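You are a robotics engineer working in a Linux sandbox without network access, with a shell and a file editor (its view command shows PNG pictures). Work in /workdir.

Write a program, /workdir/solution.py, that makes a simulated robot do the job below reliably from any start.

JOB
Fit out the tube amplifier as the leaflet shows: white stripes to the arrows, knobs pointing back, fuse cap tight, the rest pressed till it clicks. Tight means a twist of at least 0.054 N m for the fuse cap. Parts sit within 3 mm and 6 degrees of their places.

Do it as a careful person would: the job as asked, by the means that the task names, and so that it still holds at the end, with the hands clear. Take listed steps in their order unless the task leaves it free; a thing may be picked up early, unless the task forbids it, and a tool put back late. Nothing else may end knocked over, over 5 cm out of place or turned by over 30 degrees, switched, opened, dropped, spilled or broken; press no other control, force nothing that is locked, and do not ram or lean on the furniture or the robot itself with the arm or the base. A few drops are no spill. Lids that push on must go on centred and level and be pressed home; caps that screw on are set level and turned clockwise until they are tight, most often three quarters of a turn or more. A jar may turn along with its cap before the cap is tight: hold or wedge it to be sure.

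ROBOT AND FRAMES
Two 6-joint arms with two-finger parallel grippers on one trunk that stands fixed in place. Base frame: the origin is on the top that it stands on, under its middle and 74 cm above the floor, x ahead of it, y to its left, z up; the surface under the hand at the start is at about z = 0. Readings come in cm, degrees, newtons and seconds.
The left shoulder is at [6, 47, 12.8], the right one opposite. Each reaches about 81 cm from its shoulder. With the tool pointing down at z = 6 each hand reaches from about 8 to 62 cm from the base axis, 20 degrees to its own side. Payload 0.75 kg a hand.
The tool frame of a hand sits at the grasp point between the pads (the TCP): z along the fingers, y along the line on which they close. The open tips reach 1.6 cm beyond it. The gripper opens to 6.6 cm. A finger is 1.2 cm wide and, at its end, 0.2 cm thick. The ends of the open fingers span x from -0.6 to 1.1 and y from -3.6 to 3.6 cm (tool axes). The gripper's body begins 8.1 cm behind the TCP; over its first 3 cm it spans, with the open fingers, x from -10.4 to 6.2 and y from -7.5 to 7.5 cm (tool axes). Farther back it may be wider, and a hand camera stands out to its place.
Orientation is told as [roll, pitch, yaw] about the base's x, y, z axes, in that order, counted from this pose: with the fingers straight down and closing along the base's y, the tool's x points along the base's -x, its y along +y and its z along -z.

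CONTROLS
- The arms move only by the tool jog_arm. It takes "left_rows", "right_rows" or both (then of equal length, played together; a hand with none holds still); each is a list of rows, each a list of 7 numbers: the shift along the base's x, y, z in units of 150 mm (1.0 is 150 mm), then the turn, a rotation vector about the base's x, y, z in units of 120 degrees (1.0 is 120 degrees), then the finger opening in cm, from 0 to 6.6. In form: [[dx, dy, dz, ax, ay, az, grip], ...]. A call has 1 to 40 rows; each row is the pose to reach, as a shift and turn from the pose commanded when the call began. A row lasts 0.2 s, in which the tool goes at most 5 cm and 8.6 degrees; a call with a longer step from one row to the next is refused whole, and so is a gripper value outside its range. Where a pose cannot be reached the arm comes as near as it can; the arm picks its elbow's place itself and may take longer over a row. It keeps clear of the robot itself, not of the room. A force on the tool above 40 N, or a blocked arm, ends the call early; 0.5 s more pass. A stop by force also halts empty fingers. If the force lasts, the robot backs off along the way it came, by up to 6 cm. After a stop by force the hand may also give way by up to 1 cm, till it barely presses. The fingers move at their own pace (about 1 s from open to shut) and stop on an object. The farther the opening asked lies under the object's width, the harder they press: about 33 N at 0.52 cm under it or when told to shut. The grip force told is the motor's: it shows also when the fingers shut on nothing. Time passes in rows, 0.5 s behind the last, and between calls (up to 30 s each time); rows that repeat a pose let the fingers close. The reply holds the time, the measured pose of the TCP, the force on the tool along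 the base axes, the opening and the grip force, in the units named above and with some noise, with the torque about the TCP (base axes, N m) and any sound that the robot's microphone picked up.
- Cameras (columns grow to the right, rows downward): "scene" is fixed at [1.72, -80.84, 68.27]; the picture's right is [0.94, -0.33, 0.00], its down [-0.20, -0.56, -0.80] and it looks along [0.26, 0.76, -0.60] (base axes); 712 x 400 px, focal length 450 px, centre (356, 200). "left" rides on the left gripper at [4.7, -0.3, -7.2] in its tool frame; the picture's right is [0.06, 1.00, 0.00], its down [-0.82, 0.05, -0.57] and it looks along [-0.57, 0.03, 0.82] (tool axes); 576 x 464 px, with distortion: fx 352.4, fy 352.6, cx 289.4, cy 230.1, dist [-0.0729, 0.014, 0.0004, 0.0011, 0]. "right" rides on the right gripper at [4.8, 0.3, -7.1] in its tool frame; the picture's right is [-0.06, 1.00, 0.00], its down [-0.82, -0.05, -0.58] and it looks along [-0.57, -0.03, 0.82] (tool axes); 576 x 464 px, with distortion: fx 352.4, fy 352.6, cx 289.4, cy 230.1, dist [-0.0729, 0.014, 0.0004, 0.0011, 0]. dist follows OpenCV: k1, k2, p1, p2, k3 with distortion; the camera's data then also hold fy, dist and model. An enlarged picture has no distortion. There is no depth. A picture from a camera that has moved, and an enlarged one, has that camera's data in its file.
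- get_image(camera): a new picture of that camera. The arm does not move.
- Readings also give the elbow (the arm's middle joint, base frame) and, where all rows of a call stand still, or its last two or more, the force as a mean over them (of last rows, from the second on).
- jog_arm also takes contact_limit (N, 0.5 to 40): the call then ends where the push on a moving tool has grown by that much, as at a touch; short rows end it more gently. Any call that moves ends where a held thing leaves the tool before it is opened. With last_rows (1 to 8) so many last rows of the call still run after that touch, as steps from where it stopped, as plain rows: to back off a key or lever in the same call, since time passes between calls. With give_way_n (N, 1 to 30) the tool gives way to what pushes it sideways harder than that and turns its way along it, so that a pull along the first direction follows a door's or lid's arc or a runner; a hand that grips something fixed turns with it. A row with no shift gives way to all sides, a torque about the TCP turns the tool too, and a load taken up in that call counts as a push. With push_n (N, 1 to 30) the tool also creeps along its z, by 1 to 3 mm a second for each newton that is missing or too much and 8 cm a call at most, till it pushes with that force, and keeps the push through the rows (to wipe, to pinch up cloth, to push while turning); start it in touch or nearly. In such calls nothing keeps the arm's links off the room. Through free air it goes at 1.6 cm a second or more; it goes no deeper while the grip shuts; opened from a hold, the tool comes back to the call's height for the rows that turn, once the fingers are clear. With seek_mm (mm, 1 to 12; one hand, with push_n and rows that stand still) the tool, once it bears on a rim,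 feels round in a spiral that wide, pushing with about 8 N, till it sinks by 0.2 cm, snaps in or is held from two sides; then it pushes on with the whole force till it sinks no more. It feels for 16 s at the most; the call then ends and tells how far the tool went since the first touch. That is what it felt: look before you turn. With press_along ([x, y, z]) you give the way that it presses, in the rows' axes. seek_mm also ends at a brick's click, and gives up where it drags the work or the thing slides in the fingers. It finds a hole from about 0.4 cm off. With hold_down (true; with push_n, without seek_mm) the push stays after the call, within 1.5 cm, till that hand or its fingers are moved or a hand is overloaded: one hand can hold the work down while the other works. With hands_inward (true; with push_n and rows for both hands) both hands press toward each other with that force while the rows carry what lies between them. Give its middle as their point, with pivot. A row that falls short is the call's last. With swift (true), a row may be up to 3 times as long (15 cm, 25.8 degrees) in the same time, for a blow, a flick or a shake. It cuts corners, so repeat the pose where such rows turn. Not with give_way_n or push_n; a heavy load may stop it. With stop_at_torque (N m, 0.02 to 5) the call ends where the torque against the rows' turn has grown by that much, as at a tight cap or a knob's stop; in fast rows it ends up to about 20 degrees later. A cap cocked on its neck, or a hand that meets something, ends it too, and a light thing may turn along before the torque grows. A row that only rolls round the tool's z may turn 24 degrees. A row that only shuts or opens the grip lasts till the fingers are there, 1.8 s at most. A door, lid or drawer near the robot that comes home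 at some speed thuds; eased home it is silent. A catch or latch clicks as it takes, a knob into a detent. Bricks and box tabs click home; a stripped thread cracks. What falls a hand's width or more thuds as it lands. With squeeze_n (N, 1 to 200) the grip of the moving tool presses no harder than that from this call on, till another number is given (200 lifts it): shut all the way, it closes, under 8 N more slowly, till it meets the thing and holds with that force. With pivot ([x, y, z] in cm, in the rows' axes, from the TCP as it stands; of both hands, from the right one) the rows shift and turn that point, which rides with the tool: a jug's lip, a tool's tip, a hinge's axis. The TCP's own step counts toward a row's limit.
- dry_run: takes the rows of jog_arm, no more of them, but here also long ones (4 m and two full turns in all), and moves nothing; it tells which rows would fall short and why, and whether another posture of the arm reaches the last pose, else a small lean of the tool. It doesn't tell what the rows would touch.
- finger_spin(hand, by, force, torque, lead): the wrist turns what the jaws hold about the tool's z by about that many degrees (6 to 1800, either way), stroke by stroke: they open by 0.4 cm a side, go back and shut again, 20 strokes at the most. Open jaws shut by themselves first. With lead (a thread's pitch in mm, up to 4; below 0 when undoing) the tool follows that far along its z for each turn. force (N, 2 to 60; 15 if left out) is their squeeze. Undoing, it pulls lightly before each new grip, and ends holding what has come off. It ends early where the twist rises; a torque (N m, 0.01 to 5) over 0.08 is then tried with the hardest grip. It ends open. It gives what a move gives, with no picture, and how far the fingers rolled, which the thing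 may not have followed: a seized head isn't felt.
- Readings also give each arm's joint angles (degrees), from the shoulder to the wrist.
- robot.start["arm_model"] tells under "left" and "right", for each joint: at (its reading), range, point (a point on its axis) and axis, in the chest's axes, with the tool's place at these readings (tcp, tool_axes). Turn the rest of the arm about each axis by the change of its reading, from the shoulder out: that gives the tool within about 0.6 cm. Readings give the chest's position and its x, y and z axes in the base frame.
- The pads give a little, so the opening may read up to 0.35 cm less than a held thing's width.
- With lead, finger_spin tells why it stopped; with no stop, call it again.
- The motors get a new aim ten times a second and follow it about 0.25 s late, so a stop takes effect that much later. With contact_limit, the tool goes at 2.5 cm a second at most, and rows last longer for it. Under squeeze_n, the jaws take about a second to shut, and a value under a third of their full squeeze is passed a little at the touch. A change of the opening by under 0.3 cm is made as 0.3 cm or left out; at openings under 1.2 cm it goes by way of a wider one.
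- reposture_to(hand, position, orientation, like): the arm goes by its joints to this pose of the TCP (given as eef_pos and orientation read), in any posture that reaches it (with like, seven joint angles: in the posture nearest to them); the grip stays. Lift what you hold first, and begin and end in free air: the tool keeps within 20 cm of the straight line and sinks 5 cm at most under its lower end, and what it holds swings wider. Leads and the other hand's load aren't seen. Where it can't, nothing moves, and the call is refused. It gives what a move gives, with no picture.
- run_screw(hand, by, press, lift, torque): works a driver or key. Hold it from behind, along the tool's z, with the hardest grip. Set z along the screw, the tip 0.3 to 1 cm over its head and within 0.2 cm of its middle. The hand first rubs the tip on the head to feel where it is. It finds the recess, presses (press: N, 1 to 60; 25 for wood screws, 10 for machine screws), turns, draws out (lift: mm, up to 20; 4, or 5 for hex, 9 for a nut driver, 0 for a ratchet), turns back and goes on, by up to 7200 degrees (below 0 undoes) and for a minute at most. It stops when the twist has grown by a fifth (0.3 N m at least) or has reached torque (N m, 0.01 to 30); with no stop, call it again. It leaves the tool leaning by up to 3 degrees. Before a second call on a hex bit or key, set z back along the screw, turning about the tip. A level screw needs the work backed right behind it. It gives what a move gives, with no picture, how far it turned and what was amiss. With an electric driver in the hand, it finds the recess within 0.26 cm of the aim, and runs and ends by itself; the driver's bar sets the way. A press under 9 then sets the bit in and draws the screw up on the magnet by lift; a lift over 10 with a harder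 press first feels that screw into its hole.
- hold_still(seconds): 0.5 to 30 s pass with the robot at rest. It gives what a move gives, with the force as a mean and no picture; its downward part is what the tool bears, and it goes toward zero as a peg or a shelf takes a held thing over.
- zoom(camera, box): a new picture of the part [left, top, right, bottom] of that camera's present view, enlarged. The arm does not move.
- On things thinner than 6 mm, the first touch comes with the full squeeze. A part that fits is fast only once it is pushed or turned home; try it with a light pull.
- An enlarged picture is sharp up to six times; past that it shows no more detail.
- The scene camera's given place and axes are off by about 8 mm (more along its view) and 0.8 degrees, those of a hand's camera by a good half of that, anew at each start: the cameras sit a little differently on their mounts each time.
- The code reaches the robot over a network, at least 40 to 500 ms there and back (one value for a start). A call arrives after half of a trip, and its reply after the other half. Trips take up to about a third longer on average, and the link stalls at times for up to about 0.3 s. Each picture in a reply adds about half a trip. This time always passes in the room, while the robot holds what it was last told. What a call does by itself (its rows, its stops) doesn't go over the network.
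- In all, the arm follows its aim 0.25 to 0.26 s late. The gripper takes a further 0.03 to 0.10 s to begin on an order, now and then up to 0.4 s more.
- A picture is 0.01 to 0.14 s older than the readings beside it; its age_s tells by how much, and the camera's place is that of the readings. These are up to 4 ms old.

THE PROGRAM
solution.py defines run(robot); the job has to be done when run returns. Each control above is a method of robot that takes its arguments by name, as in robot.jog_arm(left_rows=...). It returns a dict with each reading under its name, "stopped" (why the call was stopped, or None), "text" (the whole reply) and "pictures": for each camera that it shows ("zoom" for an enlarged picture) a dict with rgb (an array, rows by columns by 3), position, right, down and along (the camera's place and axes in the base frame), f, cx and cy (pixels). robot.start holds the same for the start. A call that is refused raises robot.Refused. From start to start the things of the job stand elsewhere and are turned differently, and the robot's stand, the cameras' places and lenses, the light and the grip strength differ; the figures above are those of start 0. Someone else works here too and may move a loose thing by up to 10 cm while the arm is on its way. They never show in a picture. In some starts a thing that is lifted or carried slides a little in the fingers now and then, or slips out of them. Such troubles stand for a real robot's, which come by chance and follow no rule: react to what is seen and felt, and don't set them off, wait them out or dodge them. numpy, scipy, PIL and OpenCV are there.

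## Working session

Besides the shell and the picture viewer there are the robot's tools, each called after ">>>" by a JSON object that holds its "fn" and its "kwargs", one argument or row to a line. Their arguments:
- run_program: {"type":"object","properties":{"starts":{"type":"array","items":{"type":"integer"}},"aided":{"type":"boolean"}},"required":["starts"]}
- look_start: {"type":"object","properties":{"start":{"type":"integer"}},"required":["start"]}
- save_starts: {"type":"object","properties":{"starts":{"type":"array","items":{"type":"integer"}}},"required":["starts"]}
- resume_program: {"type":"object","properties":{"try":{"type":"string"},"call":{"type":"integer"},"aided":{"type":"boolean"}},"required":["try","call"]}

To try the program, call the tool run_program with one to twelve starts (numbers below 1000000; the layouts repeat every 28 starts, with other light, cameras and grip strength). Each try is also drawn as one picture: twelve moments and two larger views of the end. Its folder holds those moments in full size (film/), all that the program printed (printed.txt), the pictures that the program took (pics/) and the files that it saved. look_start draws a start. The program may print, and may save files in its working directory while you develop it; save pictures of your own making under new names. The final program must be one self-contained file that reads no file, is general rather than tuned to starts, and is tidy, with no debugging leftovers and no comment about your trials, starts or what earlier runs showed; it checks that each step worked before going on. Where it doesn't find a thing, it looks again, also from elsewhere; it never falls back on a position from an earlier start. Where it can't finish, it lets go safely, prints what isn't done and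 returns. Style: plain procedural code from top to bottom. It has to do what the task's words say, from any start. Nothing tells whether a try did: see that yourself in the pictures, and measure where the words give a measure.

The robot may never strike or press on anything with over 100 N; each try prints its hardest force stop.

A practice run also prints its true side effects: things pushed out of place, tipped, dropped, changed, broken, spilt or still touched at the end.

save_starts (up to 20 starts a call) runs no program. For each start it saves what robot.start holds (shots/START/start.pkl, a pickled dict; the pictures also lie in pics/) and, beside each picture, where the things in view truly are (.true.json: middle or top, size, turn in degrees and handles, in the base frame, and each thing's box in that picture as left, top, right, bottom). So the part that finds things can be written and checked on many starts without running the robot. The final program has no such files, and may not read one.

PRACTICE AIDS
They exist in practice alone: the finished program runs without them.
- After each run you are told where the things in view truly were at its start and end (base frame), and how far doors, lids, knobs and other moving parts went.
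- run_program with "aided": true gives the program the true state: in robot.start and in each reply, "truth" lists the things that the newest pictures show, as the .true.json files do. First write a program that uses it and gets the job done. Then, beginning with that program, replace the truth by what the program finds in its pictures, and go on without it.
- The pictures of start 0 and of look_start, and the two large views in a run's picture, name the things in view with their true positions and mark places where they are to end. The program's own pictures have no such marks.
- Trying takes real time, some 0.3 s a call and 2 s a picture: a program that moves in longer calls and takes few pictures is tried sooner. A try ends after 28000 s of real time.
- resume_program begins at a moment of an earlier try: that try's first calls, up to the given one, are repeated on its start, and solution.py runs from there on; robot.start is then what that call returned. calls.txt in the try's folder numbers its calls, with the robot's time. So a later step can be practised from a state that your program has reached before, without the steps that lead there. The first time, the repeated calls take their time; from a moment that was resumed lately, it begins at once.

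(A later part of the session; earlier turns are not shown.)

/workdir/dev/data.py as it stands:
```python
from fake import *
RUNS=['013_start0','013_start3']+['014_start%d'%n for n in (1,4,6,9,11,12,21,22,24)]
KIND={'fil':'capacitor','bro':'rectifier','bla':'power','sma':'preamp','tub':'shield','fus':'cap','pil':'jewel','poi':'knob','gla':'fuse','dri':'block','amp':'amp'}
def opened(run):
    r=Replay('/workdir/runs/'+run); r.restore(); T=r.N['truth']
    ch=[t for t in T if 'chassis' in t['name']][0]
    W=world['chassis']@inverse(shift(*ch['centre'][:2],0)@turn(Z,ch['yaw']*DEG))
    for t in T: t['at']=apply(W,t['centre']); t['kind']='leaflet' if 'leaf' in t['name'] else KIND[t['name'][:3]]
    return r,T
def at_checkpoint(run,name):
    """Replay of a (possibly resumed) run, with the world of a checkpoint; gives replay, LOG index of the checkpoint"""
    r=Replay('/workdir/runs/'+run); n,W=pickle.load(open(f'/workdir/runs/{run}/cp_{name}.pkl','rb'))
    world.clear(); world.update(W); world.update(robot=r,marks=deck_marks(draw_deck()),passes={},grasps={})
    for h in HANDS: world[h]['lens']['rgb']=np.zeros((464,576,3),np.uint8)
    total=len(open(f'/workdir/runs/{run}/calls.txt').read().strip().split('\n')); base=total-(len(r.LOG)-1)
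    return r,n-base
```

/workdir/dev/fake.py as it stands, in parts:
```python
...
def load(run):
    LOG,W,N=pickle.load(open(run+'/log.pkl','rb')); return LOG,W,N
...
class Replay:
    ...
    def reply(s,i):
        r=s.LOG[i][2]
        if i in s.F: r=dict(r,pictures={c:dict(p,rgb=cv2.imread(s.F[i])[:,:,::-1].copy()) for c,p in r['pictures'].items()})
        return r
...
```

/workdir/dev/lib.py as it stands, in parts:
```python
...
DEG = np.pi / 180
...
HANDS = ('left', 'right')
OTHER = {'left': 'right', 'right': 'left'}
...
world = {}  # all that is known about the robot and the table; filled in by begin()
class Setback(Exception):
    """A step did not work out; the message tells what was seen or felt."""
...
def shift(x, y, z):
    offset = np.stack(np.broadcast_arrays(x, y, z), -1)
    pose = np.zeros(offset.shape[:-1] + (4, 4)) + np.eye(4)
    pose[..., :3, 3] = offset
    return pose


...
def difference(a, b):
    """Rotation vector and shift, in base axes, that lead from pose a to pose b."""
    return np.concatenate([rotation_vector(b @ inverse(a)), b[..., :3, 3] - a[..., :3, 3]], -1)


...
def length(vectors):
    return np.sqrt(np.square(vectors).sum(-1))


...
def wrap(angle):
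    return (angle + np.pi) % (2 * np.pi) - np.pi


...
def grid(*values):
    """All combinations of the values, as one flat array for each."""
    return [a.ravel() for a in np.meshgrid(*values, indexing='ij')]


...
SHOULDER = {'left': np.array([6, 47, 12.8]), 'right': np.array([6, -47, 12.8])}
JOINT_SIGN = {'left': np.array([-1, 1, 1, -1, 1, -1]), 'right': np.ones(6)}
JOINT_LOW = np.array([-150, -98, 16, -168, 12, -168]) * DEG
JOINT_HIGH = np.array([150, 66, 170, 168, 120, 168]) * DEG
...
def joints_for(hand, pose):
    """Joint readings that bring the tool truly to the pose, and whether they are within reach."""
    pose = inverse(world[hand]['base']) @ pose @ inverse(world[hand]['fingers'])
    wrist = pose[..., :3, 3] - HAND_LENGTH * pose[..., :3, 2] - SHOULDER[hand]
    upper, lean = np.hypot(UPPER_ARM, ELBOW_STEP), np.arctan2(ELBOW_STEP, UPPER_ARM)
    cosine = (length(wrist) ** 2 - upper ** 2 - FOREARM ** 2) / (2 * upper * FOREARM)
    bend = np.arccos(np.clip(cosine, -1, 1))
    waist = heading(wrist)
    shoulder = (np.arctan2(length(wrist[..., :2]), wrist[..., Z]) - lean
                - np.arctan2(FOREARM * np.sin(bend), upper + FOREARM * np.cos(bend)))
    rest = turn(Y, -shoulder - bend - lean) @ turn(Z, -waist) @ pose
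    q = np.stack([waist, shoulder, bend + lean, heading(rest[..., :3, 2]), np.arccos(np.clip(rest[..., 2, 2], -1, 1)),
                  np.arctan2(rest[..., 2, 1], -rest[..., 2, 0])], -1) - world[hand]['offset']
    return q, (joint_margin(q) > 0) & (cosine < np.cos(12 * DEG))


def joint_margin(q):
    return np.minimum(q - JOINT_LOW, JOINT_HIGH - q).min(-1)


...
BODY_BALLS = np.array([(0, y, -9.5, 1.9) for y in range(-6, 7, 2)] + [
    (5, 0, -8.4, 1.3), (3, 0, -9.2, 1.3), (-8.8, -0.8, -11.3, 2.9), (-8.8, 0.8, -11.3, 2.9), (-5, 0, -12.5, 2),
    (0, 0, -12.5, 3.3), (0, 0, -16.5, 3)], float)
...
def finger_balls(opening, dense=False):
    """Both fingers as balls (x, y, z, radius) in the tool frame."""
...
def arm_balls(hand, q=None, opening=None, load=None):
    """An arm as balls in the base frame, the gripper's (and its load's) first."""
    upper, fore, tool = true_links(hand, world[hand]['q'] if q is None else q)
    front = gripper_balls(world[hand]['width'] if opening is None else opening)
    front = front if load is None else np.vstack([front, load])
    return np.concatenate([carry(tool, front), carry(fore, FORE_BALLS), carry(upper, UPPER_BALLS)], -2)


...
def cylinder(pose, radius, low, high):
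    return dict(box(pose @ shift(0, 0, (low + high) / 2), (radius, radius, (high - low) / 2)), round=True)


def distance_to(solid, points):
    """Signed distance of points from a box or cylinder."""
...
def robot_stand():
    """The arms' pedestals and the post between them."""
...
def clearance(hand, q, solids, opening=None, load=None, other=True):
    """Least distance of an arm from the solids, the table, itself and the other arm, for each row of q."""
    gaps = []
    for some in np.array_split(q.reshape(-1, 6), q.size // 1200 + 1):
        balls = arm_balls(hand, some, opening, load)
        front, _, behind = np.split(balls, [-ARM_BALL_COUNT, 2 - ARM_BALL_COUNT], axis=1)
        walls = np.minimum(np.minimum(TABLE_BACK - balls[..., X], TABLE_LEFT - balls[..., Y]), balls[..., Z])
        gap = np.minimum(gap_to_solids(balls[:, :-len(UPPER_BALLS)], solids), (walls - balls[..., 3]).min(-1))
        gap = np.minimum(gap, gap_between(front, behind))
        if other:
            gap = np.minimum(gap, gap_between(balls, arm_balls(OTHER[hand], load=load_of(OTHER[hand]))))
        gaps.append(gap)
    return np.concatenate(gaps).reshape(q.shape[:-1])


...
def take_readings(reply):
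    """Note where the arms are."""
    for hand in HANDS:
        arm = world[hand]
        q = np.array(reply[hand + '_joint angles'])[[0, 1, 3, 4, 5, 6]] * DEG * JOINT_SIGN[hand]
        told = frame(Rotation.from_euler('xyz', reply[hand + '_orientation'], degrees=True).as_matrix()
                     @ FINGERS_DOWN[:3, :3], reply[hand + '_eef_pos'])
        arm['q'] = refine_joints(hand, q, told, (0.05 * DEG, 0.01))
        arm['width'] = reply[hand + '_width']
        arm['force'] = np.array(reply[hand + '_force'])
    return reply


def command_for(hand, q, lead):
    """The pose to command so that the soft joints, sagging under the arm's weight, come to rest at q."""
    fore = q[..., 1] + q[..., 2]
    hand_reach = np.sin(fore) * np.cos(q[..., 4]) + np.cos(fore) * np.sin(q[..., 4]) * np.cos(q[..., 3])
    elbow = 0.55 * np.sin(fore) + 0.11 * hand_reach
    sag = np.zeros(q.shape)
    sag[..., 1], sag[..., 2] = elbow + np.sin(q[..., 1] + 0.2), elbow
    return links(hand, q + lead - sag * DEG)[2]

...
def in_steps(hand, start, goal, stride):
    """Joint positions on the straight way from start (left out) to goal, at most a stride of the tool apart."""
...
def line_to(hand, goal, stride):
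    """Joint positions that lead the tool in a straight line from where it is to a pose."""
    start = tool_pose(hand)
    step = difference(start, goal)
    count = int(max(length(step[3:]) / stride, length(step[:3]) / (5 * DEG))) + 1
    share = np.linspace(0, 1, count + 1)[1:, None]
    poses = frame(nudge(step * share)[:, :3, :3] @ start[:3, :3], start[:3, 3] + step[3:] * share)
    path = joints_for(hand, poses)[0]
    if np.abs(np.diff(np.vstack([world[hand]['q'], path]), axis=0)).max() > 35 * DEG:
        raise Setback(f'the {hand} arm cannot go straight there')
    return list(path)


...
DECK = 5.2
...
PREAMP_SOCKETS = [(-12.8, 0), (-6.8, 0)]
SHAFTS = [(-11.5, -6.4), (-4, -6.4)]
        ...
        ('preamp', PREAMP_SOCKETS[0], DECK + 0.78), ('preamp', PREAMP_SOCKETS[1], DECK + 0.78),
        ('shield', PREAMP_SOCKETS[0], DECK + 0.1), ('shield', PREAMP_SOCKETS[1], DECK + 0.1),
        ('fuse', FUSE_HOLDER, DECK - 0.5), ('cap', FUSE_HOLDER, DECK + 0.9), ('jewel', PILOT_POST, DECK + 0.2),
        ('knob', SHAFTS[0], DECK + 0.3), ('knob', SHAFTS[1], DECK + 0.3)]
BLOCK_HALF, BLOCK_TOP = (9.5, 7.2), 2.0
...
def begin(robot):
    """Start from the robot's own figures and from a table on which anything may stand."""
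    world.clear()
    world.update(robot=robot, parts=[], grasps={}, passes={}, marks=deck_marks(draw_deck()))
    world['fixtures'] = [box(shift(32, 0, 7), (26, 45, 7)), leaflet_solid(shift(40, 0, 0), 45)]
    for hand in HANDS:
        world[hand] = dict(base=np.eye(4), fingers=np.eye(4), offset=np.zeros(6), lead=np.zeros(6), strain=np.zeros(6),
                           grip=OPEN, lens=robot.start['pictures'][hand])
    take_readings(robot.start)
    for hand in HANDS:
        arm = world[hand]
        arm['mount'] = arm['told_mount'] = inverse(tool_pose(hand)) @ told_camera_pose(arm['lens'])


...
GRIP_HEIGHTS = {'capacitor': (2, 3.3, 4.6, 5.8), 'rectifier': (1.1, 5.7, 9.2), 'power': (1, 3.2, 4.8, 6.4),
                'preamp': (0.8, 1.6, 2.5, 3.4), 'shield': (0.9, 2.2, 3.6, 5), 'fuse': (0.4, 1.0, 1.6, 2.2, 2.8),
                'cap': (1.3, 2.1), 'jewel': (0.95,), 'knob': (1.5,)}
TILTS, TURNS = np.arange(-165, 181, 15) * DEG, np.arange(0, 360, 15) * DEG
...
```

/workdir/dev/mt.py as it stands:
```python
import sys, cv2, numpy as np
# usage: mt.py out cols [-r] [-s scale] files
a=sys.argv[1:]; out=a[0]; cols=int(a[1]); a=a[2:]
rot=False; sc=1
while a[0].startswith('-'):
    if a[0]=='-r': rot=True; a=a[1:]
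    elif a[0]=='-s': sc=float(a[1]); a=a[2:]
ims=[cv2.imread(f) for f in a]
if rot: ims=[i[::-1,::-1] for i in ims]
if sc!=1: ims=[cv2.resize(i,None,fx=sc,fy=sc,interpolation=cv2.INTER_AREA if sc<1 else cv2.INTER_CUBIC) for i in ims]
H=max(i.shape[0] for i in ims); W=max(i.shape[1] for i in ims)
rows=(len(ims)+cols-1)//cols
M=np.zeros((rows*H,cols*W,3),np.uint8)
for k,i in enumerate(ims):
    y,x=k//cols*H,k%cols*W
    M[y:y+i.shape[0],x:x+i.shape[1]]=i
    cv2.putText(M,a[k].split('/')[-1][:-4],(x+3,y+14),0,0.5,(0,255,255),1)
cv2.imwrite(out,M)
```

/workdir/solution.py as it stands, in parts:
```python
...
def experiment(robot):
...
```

```bash
cd /workdir && head -14 runs/029_start0/printed.txt | cut -c1-250; ls runs/029_start0/pics/*.png | tr '\n' ' '
```

```text
   3.46:-1 2.89:1 2.02:-2(0.16)
   2.02:-2 0.78:1 0.56:2 0.57:4 0.56:6 0.55:3 0.54:7
  end [-0.   0.1  0.5] t0 y17
checkpoint job10 call 297
== 10 jewel
  rest fit 0.9 [ 0.02  0.2  -0.02] t0 y55
  pick right 0.95/0/300 1.5
  relook jewel 0.89 [ 0.03  0.   -0.  ]
  width 1.86 1.9
  seat cost 0.5795767932733449
  held (0.77, None) [0.82 0.08 0.06 0.09 0.19 0.07] [0.01 0.14 0.01] t0 y82
checkpoint hover10 call 326
   1.06:0 0.70:1 0.42:2
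  [62 jog_arm] None heard: snap
runs/029_start0/pics/324_zoom.png runs/029_start0/pics/338_zoom.png runs/029_start0/pics/342_zoom.png runs/029_start0/pics/351_zoom.png runs/029_start0/pics/354_zoom.png runs/029_start0/pics/357_zoom.png runs/029_start0/pics/374_zoom.png runs/029_start0/pics/378_zoom.png runs/029_start0/pics/379_zoom.png runs/029_start0/pics/391_zoom.png runs/029_start0/pics/395_zoom.png runs/029_start0/pics/404_zoom.png runs/029_start0/pics/407_zoom.png runs/029_start0/pics/411_zoom.png runs/029_start0/pics/428_zoom.png runs/029_start0/pics/433_zoom.png runs/029_start0/pics/434_zoom.png runs/029_start0/pics/454_zoom.png runs/029_start0/pics/457_zoom.png runs/029_start0/pics/470_zoom.png runs/029_start0/pics/473_zoom.png runs/029_start0/pics/477_zoom.png runs/029_start0/pics/492_zoom.png runs/029_start0/pics/495_zoom.png runs/029_start0/pics/496_zoom.png runs/029_start0/pics/513_zoom.png runs/029_start0/pics/516_zoom.png runs/029_start0/pics/526_zoom.png runs/029_start0/pics/528_zoom.png runs/029_start0/pics/533_zoom.png 
```

```bash
cd /workdir && rm -f view/a.png && python3 dev/mt.py view/a.png 3 -s 0.75 runs/029_start0/pics/{428,433,434,454,457,513}_zoom.png && python3 - <<'E'
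import pickle,numpy as np
L,W,N=pickle.load(open('/workdir/runs/029_start0/log.pkl','rb'))
for i in range(104,125):
    r=L[i][2]
    if 'right_force' in r: print(i,r['right_eef_pos'],r['right_orientation'],r['right_force'],r['right_ft_torque'],r['right_width'])
E
```

```text
105 [19.86, 4.43, 9.19] [-0.3, 1.9, 98.5] [-1.1, -5.8, -1.4] [-0.01, -0.04, 0.0] 2.31
106 [19.85, 4.42, 9.19] [-0.3, 2.0, 98.1] [0.9, 1.3, -0.1] [0.03, -0.04, 0.03] 2.31
107 [19.71, 4.17, 8.73] [0.1, 2.4, 98.2] [1.9, 5.2, 2.0] [-0.01, -0.04, -0.02] 2.31
108 [19.73, 4.14, 8.74] [0.0, 2.5, 98.2] [1.5, 6.6, 0.0] [0.09, 0.02, 0.04] 2.31
109 [19.73, 4.14, 8.73] [0.0, 2.4, 98.2] [1.6, 5.3, 1.0] [-0.03, 0.02, 0.05] 2.31
110 [19.74, 4.18, 8.63] [-0.3, 1.9, 98.2] [3.3, 7.9, 3.1] [0.06, 0.0, 0.01] 2.31
111 [19.75, 4.18, 8.62] [-0.2, 1.8, 98.4] [1.1, 0.8, 1.9] [0.12, -0.12, -0.02] 2.31
112 [19.75, 4.18, 8.64] [0.0, 2.2, 98.4] [0.8, 0.2, 1.5] [0.2, -0.01, 0.07] 2.31
113 [19.77, 4.24, 8.54] [-0.1, 2.2, 98.1] [2.5, 6.0, 6.8] [0.01, -0.01, 0.05] 2.31
114 [19.83, 4.08, 8.51] [-0.1, 2.3, 98.1] [2.7, 10.3, 5.8] [0.15, 0.01, -0.01] 2.29
115 [19.84, 4.05, 8.13] [0.1, 3.0, 98.1] [2.3, 3.2, 7.3] [0.12, -0.04, -0.04] 2.27
116 [19.84, 4.01, 8.13] [-0.2, 2.0, 98.3] [2.9, 11.7, 10.9] [0.12, -0.06, -0.01] 2.27
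117 [19.85, 4.02, 8.11] [0.0, 2.4, 98.2] [2.3, 5.4, 15.9] [0.15, -0.09, 0.03] 2.27
118 [19.85, 4.02, 8.11] [0.0, 2.6, 98.3] [1.9, 7.7, 19.0] [0.09, 0.01, -0.05] 2.27
119 [19.85, 4.01, 8.1] [0.1, 2.5, 98.2] [4.5, 11.4, 22.8] [0.05, -0.05, -0.01] 2.27
120 [19.85, 4.0, 8.08] [0.1, 2.6, 98.2] [3.6, 10.2, 28.4] [0.04, 0.04, -0.07] 2.27
121 [19.84, 4.0, 8.08] [0.0, 2.5, 98.2] [3.0, 9.1, 31.1] [-0.03, -0.03, -0.05] 2.26
122 [19.83, 4.0, 8.06] [0.0, 2.5, 98.3] [0.1, 1.5, -0.8] [-0.07, -0.01, -0.06] 2.26
123 [19.83, 4.0, 8.06] [0.0, 2.5, 98.3] [-0.8, 0.2, -0.4] [0.04, -0.02, -0.01] 2.27
```

View /workdir/view/a.png

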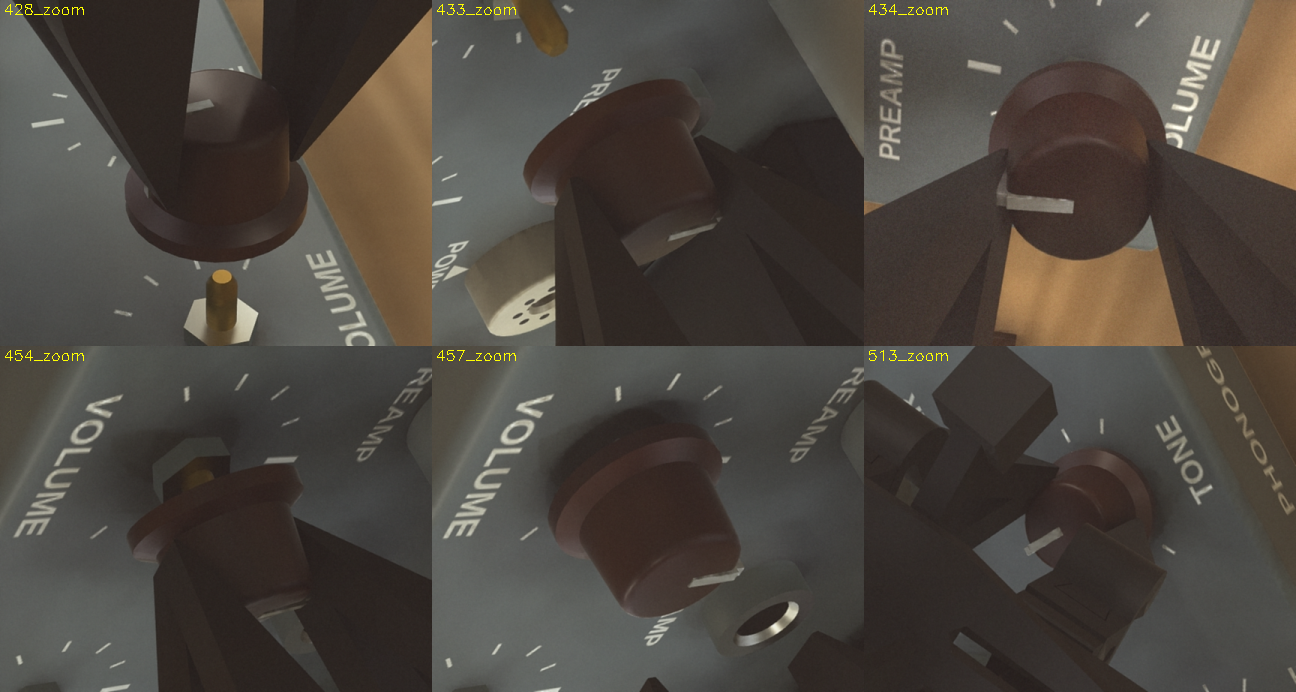

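```bash
cd /workdir && cat > dev/t37.py <<'E'
from data import *
import glob,re
def parts_gap(h,q,w):
    b=arm_balls(h,q,w); n=len(finger_balls(w)); names=['finger']*n+['body%d'%i for i in range(len(BODY_BALLS))]+['fore%d'%i for i in range(7)]+['upper%d'%i for i in range(5)]
    out=[]
    for k,s in enumerate(robot_stand()):
        d=distance_to(s,b[:-5,:3])-b[:-5,3]; out.append((d.min().round(1),names[d.argmin()],'stand%d'%k))
    F,B=b[:-12],b[-10:]; d=length(F[:,None,:3]-B[:,:3])-F[:,None,3]-B[:,3]; i,j=np.unravel_index(d.argmin(),d.shape); out.append((d.min().round(1),names[i],names[len(b)-10+j]))
    o=arm_balls(OTHER[h]); d=length(b[:,None,:3]-o[:,:3])-b[:,None,3]-o[:,3]; i,j=np.unravel_index(d.argmin(),d.shape); out.append((d.min().round(1),names[i],'o-'+names[j]))
    return sorted(out)[:2]
r,i=at_checkpoint('029_start0','job9')
for run in sorted(glob.glob('/workdir/runs/0[12]*')):
    try: L,W,N=load(run)
    except: continue
    for i,e in enumerate(L):
        if isinstance(e[2],dict) and "robot's body" in e[2].get('text',''):
            h='left' if 'left_rows' in e[1] else 'right'; take_readings(e[2])
            print(run[-10:],i,h,(world[h]['q']/DEG).round(),[(float(a),b,c) for a,b,c in parts_gap(h,world[h]['q'],world[h]['width'])],re.findall(r'row.*',e[2]['text'])[0][:90], len(e[1][h+'_rows']))
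            if run[-10:]=='029_start0' and i==129:
                q1=world[h]['q']; take_readings(L[i-1][2]); q0=world[h]['q']; print((q0/DEG).round())
                for q in in_steps(h,q0,q1,3.5): print('    ',[(float(a),b,c) for a,b,c in parts_gap(h,q,6.6)])
E
cd dev && OMP_NUM_THREADS=1 python3 t37.py
```

```text
14_start14 58 left [-109.   -3.  105.   56.   52.  151.] [(-0.1, 'finger', 'stand3'), (3.9, 'body13', 'fore2')] row 4 (row 4: the arm would meet the robot's body; short by 0.4 cm and 2.0 degrees) 13
14_start26 54 left [-107.    3.  109.   69.   62.  -35.] [(-1.5, 'body9', 'stand3'), (3.2, 'body13', 'fore2')] row 3 (row 3: the arm would meet the robot's body; short by 0.5 cm and 7.0 degrees) 23
029_start0 129 left [-62. -10. 152.  42.  81. -46.] [(2.3, 'body13', 'fore2'), (2.7, 'body7', 'stand5')] row 10 (row 10: the arm would meet the robot's body; short by 2.3 cm and 4.0 degrees) 14
[-112.  -13.  137.   18.   72.  -61.]
     [(2.7, 'body13', 'fore2'), (6.5, 'body10', 'o-body10')]
     [(2.7, 'body13', 'fore2'), (5.1, 'body10', 'o-body10')]
     [(2.6, 'body13', 'fore2'), (4.6, 'body10', 'o-body10')]
     [(2.6, 'body13', 'fore2'), (5.2, 'body10', 'o-body10')]
     [(2.5, 'body13', 'fore2'), (4.8, 'body7', 'stand5')]
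     [(2.5, 'body13', 'fore2'), (4.1, 'body7', 'stand5')]
     [(2.4, 'body13', 'fore2'), (3.6, 'body7', 'stand5')]
     [(2.3, 'body13', 'fore2'), (3.1, 'body7', 'stand5')]
     [(2.3, 'body13', 'fore2'), (2.7, 'body7', 'stand5')]
029_start0 203 right [ 38. -26. 152.  -3.  55. 115.] [(2.8, 'body0', 'stand7'), (3.6, 'body13', 'fore2')] row 2 (row 2: the arm would meet the robot's body; short by 0.7 cm and 0.0 degrees) 8
029_start0 204 right [ 38. -26. 152.  -3.  55. 115.] [(2.8, 'body0', 'stand7'), (3.6, 'body13', 'fore2')] row 1 (row 1: the arm would meet the robot's body; short by 1.0 cm and 1.0 degrees) 6
029_start0 205 right [ 38. -26. 152.  -3.  55. 115.] [(2.8, 'body0', 'stand7'), (3.6, 'body13', 'fore2')] row 1 (row 1: the arm would meet the robot's body; short by 0.9 cm and 0.0 degrees) 6
029_start0 206 right [ 38. -26. 152.  -3.  55. 115.] [(2.8, 'body0', 'stand7'), (3.6, 'body13', 'fore2')] row 1 (row 1: the arm would meet the robot's body; short by 0.9 cm and 0.0 degrees) 6
```

```bash
cd /workdir && cat > dev/t38.py <<'E'
from data import *
import glob
Q=[];G=[]
r,i=at_checkpoint('029_start0','job9')
for run in sorted(glob.glob('/workdir/runs/0*')):
    try: L,W,N=load(run)
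    except: continue
    for i,e in enumerate(L):
        if isinstance(e[2],dict) and 'left_joint angles' in e[2]:
            for h in HANDS:
                q=np.array(e[2][h+'_joint angles'])[[0,1,3,4,5,6]]*DEG*JOINT_SIGN[h]; Q.append(q)
                b=arm_balls(h,q,6.6)[:-10]; s=cylinder(shift(*SHOULDER[h][:2],0),6.5,0,17); G.append((distance_to(s,b[:,:3])-b[:,3]).min())
Q=np.array(Q)/DEG;G=np.array(G)
print(Q.min(0),Q.max(0)); print(np.unique(Q[:,2].round())[-12:]); o=np.argsort(G); print(np.unique(np.c_[G,Q[:,2]][o[:60]].round(1),axis=0))
print(pickle.load(open('/workdir/shots/0/start.pkl','rb'))['arm_model']['right'])
E
cd dev && OMP_NUM_THREADS=1 python3 t38.py | cut -c1-900
```

```text
[-147.2  -59.     1.2 -164.7   18.6 -165.1] [135.4  65.2 159.4 151.6 126.9 165.9]
[145. 146. 147. 148. 149. 150. 151. 152. 155. 156. 158. 159.]
[[  2.7 151.5]
 [  2.7 151.7]
 [  2.8 148.5]
 [  2.8 151.3]
 [  2.8 151.5]
 [  2.8 152. ]
 [  2.8 152.1]
 [  2.9 158.4]
 [  3.  148.3]
 [  3.7 139.5]
 [  3.9 159.4]
 [  4.  145.9]
 [  4.1 145.2]
 [  4.6 134.7]
 [  4.6 136. ]
 [  4.8 137.4]
 [  4.8 155.3]
 [  4.9 134.1]
 [  4.9 134.7]
 [  5.1 132. ]
 [  5.4 132.3]
 [  5.5 139.1]
 [  5.6 132.3]
 [  5.7 142.1]
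 [  5.8 133.3]
 [  5.9 156.5]
 [  6.  156.3]
 [  6.  156.4]
 [  6.1 156.2]
 [  6.2 129.8]
 [  6.3 133.1]
 [  6.3 154.8]
 [  6.5 129.9]
 [  6.5 132.5]
 [  6.5 149.2]
 [  6.6 133.6]
 [  6.7 129.1]
 [  6.7 132.3]
 [  6.8 137.2]
 [  7.  148.3]
 [  7.2 131.3]
 [  7.6 127. ]
 [  7.8 130.3]
 [  7.8 134.2]
 [  7.8 144.3]]
{'at': [52.4, 19.29, 0.0, 61.43, 0.11, 100.44, 51.82], 'range': [[-175.0, 175.0], [-104.0, 70.0], [0.0, 0.0], [2.0, 178.0], [-175.0, 175.0], [-105.0, 126.0], [-175.0, 175.0]], 'point': [[6.0, -47.0, -4.8], [6.0, -47.0, 0.0], [6.0, -47.0, 0.0], [15.48, -34.7, 26.35], [27.52, -19.06, 29.58], [33.54, -11.24, 31.19], [33.4, -11.4, 20.72]], 'axis': [[0.0, 0.0, 1.0], [-0.7922, 0.6102, 0.0], [0.0, 0.0, 0.0], [-0.7922, 0.6102, 0.0], [0.6022, 0.7819, 0.1613], [-0.7924, 0.61, 0.002], [-0.0139, -0.0149, -0.9998]], 'slides': [False, False, False, False, False, False, False], 'tcp': [33.27, -11.54, 11.22], 'tool_axes': [[-0.9999, -0.0096, 0.0133], [-0.0097, 0.9998, -0.0147], [-0.0131, -0.0149, -0.9998]]}
```

```bash
cd /workdir && for r in 020 021 022 023 024 025 026 027; do echo "-- $r"; grep -E '^ +-?[0-9]\.[0-9]+:|==|end|snap' runs/${r}_start0/printed.txt | cut -c1-260 | head -14; done
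```

```text
-- 020
-- 021
  [17 jog_arm] None heard: snap
-- 022
== 0 capacitor
   1.64:0(0.11) 1.53:1 1.34:5(0.13) 1.34:6(0.14) 1.33:12(0.12) 1.33:16(0.12) 1.33:20(0.11) 1.32:21(0.08) 1.32:26(0.07) 1.28:32(0.07) 1.20:32(0.22) 0.96:32(0.09)
  end (array([-2.7,  3.9, -2.4]), 90, 43.0)
== 1 rectifier
   1.68:0 1.43:-0(0.20) 1.38:7(0.21) 1.38:8(0.08) 1.37:13 1.37:16 1.37:18 1.37:25 1.38:29 1.36:33(0.19)
  end (array([ -3.1, -15.4,  -9.1]), 84, 13.0)
== 2 power
   1.59:0 1.43:0(0.08) 1.37:6(0.18) 1.37:6(0.14) 1.41:11(0.11) 1.41:13(0.12) 1.40:18(0.12) 1.40:24(0.11) 1.37:31(0.12) 1.37:30(0.12) 1.34:30(0.08) 1.32:36(0.10)
  end (array([-5.3 , -2.5 , -3.25]), 91, 86.0)
== 3 power
-- 023
-- 024
-- 025
== 4 preamp
  [91 jog_arm] None heard: snap
   0.49:2 0.48:4 0.46:9 0.18:7 0.13:14 0.12:15 0.02:18
  end [0.1  0.1  0.02] t0 y180
== 5 preamp
-- 026
-- 027
== 6 shield
   5.79:-1 5.44:1(0.17) 5.41:0 5.36:2 5.18:1
   5.18:1 5.13:11 5.13:10 5.14:14 5.13:18 5.12:20 5.12:22 5.12:30 5.12:35
```

```bash
cd /workdir && python3 - <<'E'
import re
def sub(f,a,b,n=1):
    s=open(f).read(); assert s.count(a)>=1,(f,a); open(f,'w').write(s.replace(a,b) if n==0 else s.replace(a,b,n))
g='src/01_geometry.py'
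sub(g,"JOINT_LOW = np.array([-150, -98, 16, -168, 12, -168]) * DEG","JOINT_LOW = np.array([-150, -98, 21, -168, 12, -168]) * DEG")
sub(g,"return q, (joint_margin(q) > 0) & (cosine < np.cos(12 * DEG))","return q, joint_margin(q) > 0")
g='src/02_space.py'
sub(g,"""    gaps = []
    for some""","""    gaps, solids = [], solids + [cylinder(shift(*SHOULDER[hand][:2], 0), 9.5, 0, 19)]  # the robot shuns its pedestal
    for some""")
g='src/03_motion.py'
sub(g,"""        arm['force'] = np.array(reply[hand + '_force'])
    return reply
""","""        arm['force'] = np.array(reply[hand + '_force'])
    world['clicks'] += 'snap' in reply.get('heard', '')
    for part in world['parts']:
        if part['holder'] is not None and world[part['holder']]['width'] < 0.5 * part['width']:
            forget(part)
            raise Setback(f"the {part['kind']} slipped out of the fingers")
    return reply


def forget(part):
    world['parts'] = [other for other in world['parts'] if other is not part]
""")
sub(g,"""    if np.abs(np.diff(np.vstack([world[hand]['q'], path]), axis=0)).max() > 35 * DEG:
""","""    if np.abs(np.diff(np.vstack([world[hand]['q'], path]), axis=0)).max() > 35 * DEG or joint_margin(path[-1]) < -5 * DEG:
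""")
sub('src/09_setup.py',"parts=[], grasps={}","parts=[], clicks=0, tried=[], grasps={}")
g='src/06_parts.py'
sub(g,"('shield', PREAMP_SOCKETS[0], DECK + 0.1), ('shield', PREAMP_SOCKETS[1], DECK + 0.1)","('shield', PREAMP_SOCKETS[0], DECK), ('shield', PREAMP_SOCKETS[1], DECK)")
sub(g,"DECK - 0.5)","DECK + 0.05)")
sub(g,"('knob', SHAFTS[0], DECK + 0.3), ('knob', SHAFTS[1], DECK + 0.3)","('knob', SHAFTS[0], DECK + 0.4), ('knob', SHAFTS[1], DECK + 0.4)")
sub('dev/wrap.py',"    take_readings(robot.start)\nTRUE","    world.setdefault('clicks',0); world.setdefault('tried',[])\n    for p in world['parts']:\n        if p['holder']: p.setdefault('width',world[p['holder']]['width'])\n    take_readings(robot.start)\nTRUE")
sub('dev/data.py',"    total=len","    world.setdefault('clicks',0); world.setdefault('tried',[])\n    for p in world['parts']: p.setdefault('width',0)\n    total=len")
E
cat > dev/build.sh <<'E'
#!/bin/bash
# build.sh [experiment.py|-]  (no argument: the final program, without the lines marked DEBUG)
cd /workdir
cat src/*.py > dev/lib0.py
(cat dev/lib0.py; echo "
def checkpoint(name): pass
def truth_of(part): return None
def dif(a,b): return (difference(a,b)/[DEG,DEG,DEG,1,1,1]).round(2)
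def describe(kind,i): return '/'.join(f'{a[i]:.3g}' for a in grid(GRIP_HEIGHTS[kind],TILTS/DEG,TURNS/DEG))") > dev/lib.py
if [ -z "$1" ]; then grep -v '# DEBUG' dev/lib0.py > solution.py; elif [ "$1" = "-" ]; then cat dev/lib0.py dev/wrap.py > solution.py; else cat dev/lib0.py "$1" dev/wrap.py > solution.py; fi
python3 -c "import ast;ast.parse(open('solution.py').read())" && wc -l solution.py
E
cat >> dev/wrap.py <<'E'
def describe(kind,i): return '/'.join(f'{a[i]:.3g}' for a in grid(GRIP_HEIGHTS[kind],TILTS/DEG,TURNS/DEG))
E
cat dev/t29.py; ls shots; python3 -c "
import json,glob
f=glob.glob('/workdir/shots/21/pics/*scene.true.json')[0]; d=json.load(open(f)); print(type(d)); print(json.dumps(d)[:900])"
```

```text
from data import *
import time
for run in RUNS[int(sys.argv[1])::2]:
    r,T=opened(run); P=[r.picture(i) for i in list(r.F)[:14]]
    for h in HANDS: learn_wood(h,P)
    world['parts']=[]; survey(P); out=run[4:]; t0=time.time()
    for job in JOBS:
        kind=job[0]; part=[p for p in world['parts'] if p['kind']==kind and not p['fitted']][0]
        if kind in MARKS: part['pose']=part['pose']@turn(Z,np.pi/2)
        G,W,M=grasps_of(kind); so=surroundings([part]); V=costs_to_go(part,job)
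        pk={h:pick_costs(h,kind,part['pose'],so,G,W)+M for h in HANDS}; h=min(HANDS,key=lambda h:(pk[h]+V[h]).min()); i=(pk[h]+V[h]).argmin()
        H_,T_,A_=grid(GRIP_HEIGHTS[kind],TILTS/DEG,TURNS/DEG); d=lambda h,i:f'{h[0]}{H_[i]}/{T_[i]:.0f}'
        s=f'{kind[:3]} {pk[h][i]:.1f}+{V[h][i]:.1f} '+d(h,i)
        for n in range(3):
            c=passing_costs(kind)[i]+V[OTHER[h]]
            if c.min()>V[h][i]+.01 or c.min()>900: break
            j=c.argmin(); s+='>'+d(OTHER[h],j)+('' if meeting(h,G[i],G[j],kind,(W[i],W[j])) is not None else '?'); h,i=OTHER[h],j
        out+=' | '+s; part.update(fitted=True,pose=seat_of(job))
    print(out,round(time.time()-t0),flush=True)
0
1
10
11
12
13
14
15
16
17
18
19
2
20
21
22
23
24
25
26
27
28
29
3
30
31
32
33
34
35
36
37
38
39
4
5
6
7
8
9
<class 'dict'>
{"time_s": 0.0, "things": [{"name": "amplifier chassis", "centre": [38.8, -8.4, 5.9], "size": [32.0, 20.0, 11.8], "yaw": -92.0, "tilt": 0, "foot_top_z": [0.0, 11.8], "box": [334, 188, 440, 252]}, {"name": "filter capacitor", "centre": [13.6, 17.3, 1.8], "size": [3.5, 3.5, 8.3], "yaw": 94.0, "tilt": 90, "foot_top_z": [-0.2, 3.7], "box": [269, 203, 292, 219]}, {"name": "brown-based rectifier tube", "centre": [19.6, 5.5, 2.1], "size": [4.4, 4.4, 11.9], "yaw": -68.0, "tilt": 84, "foot_top_z": [-1.0, 5.2], "box": [297, 213, 330, 227]}, {"name": "black-based power tube", "centre": [27.1, 34.2, 1.6], "size": [3.3, 3.3, 9.6], "yaw": 117.0, "tilt": 91, "foot_top_z": [-0.4, 3.6], "box": [280, 174, 295, 190]}, {"name": "black-based power tube", "centre": [7.2, 28.2, 1.6], "size": [3.3, 3.3, 9.6], "yaw": 130.0, "tilt": 91, "foot_top_z": [-0.4, 3.6], "box": [241, 198, 252, 214]}, {"name": "small prea
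```

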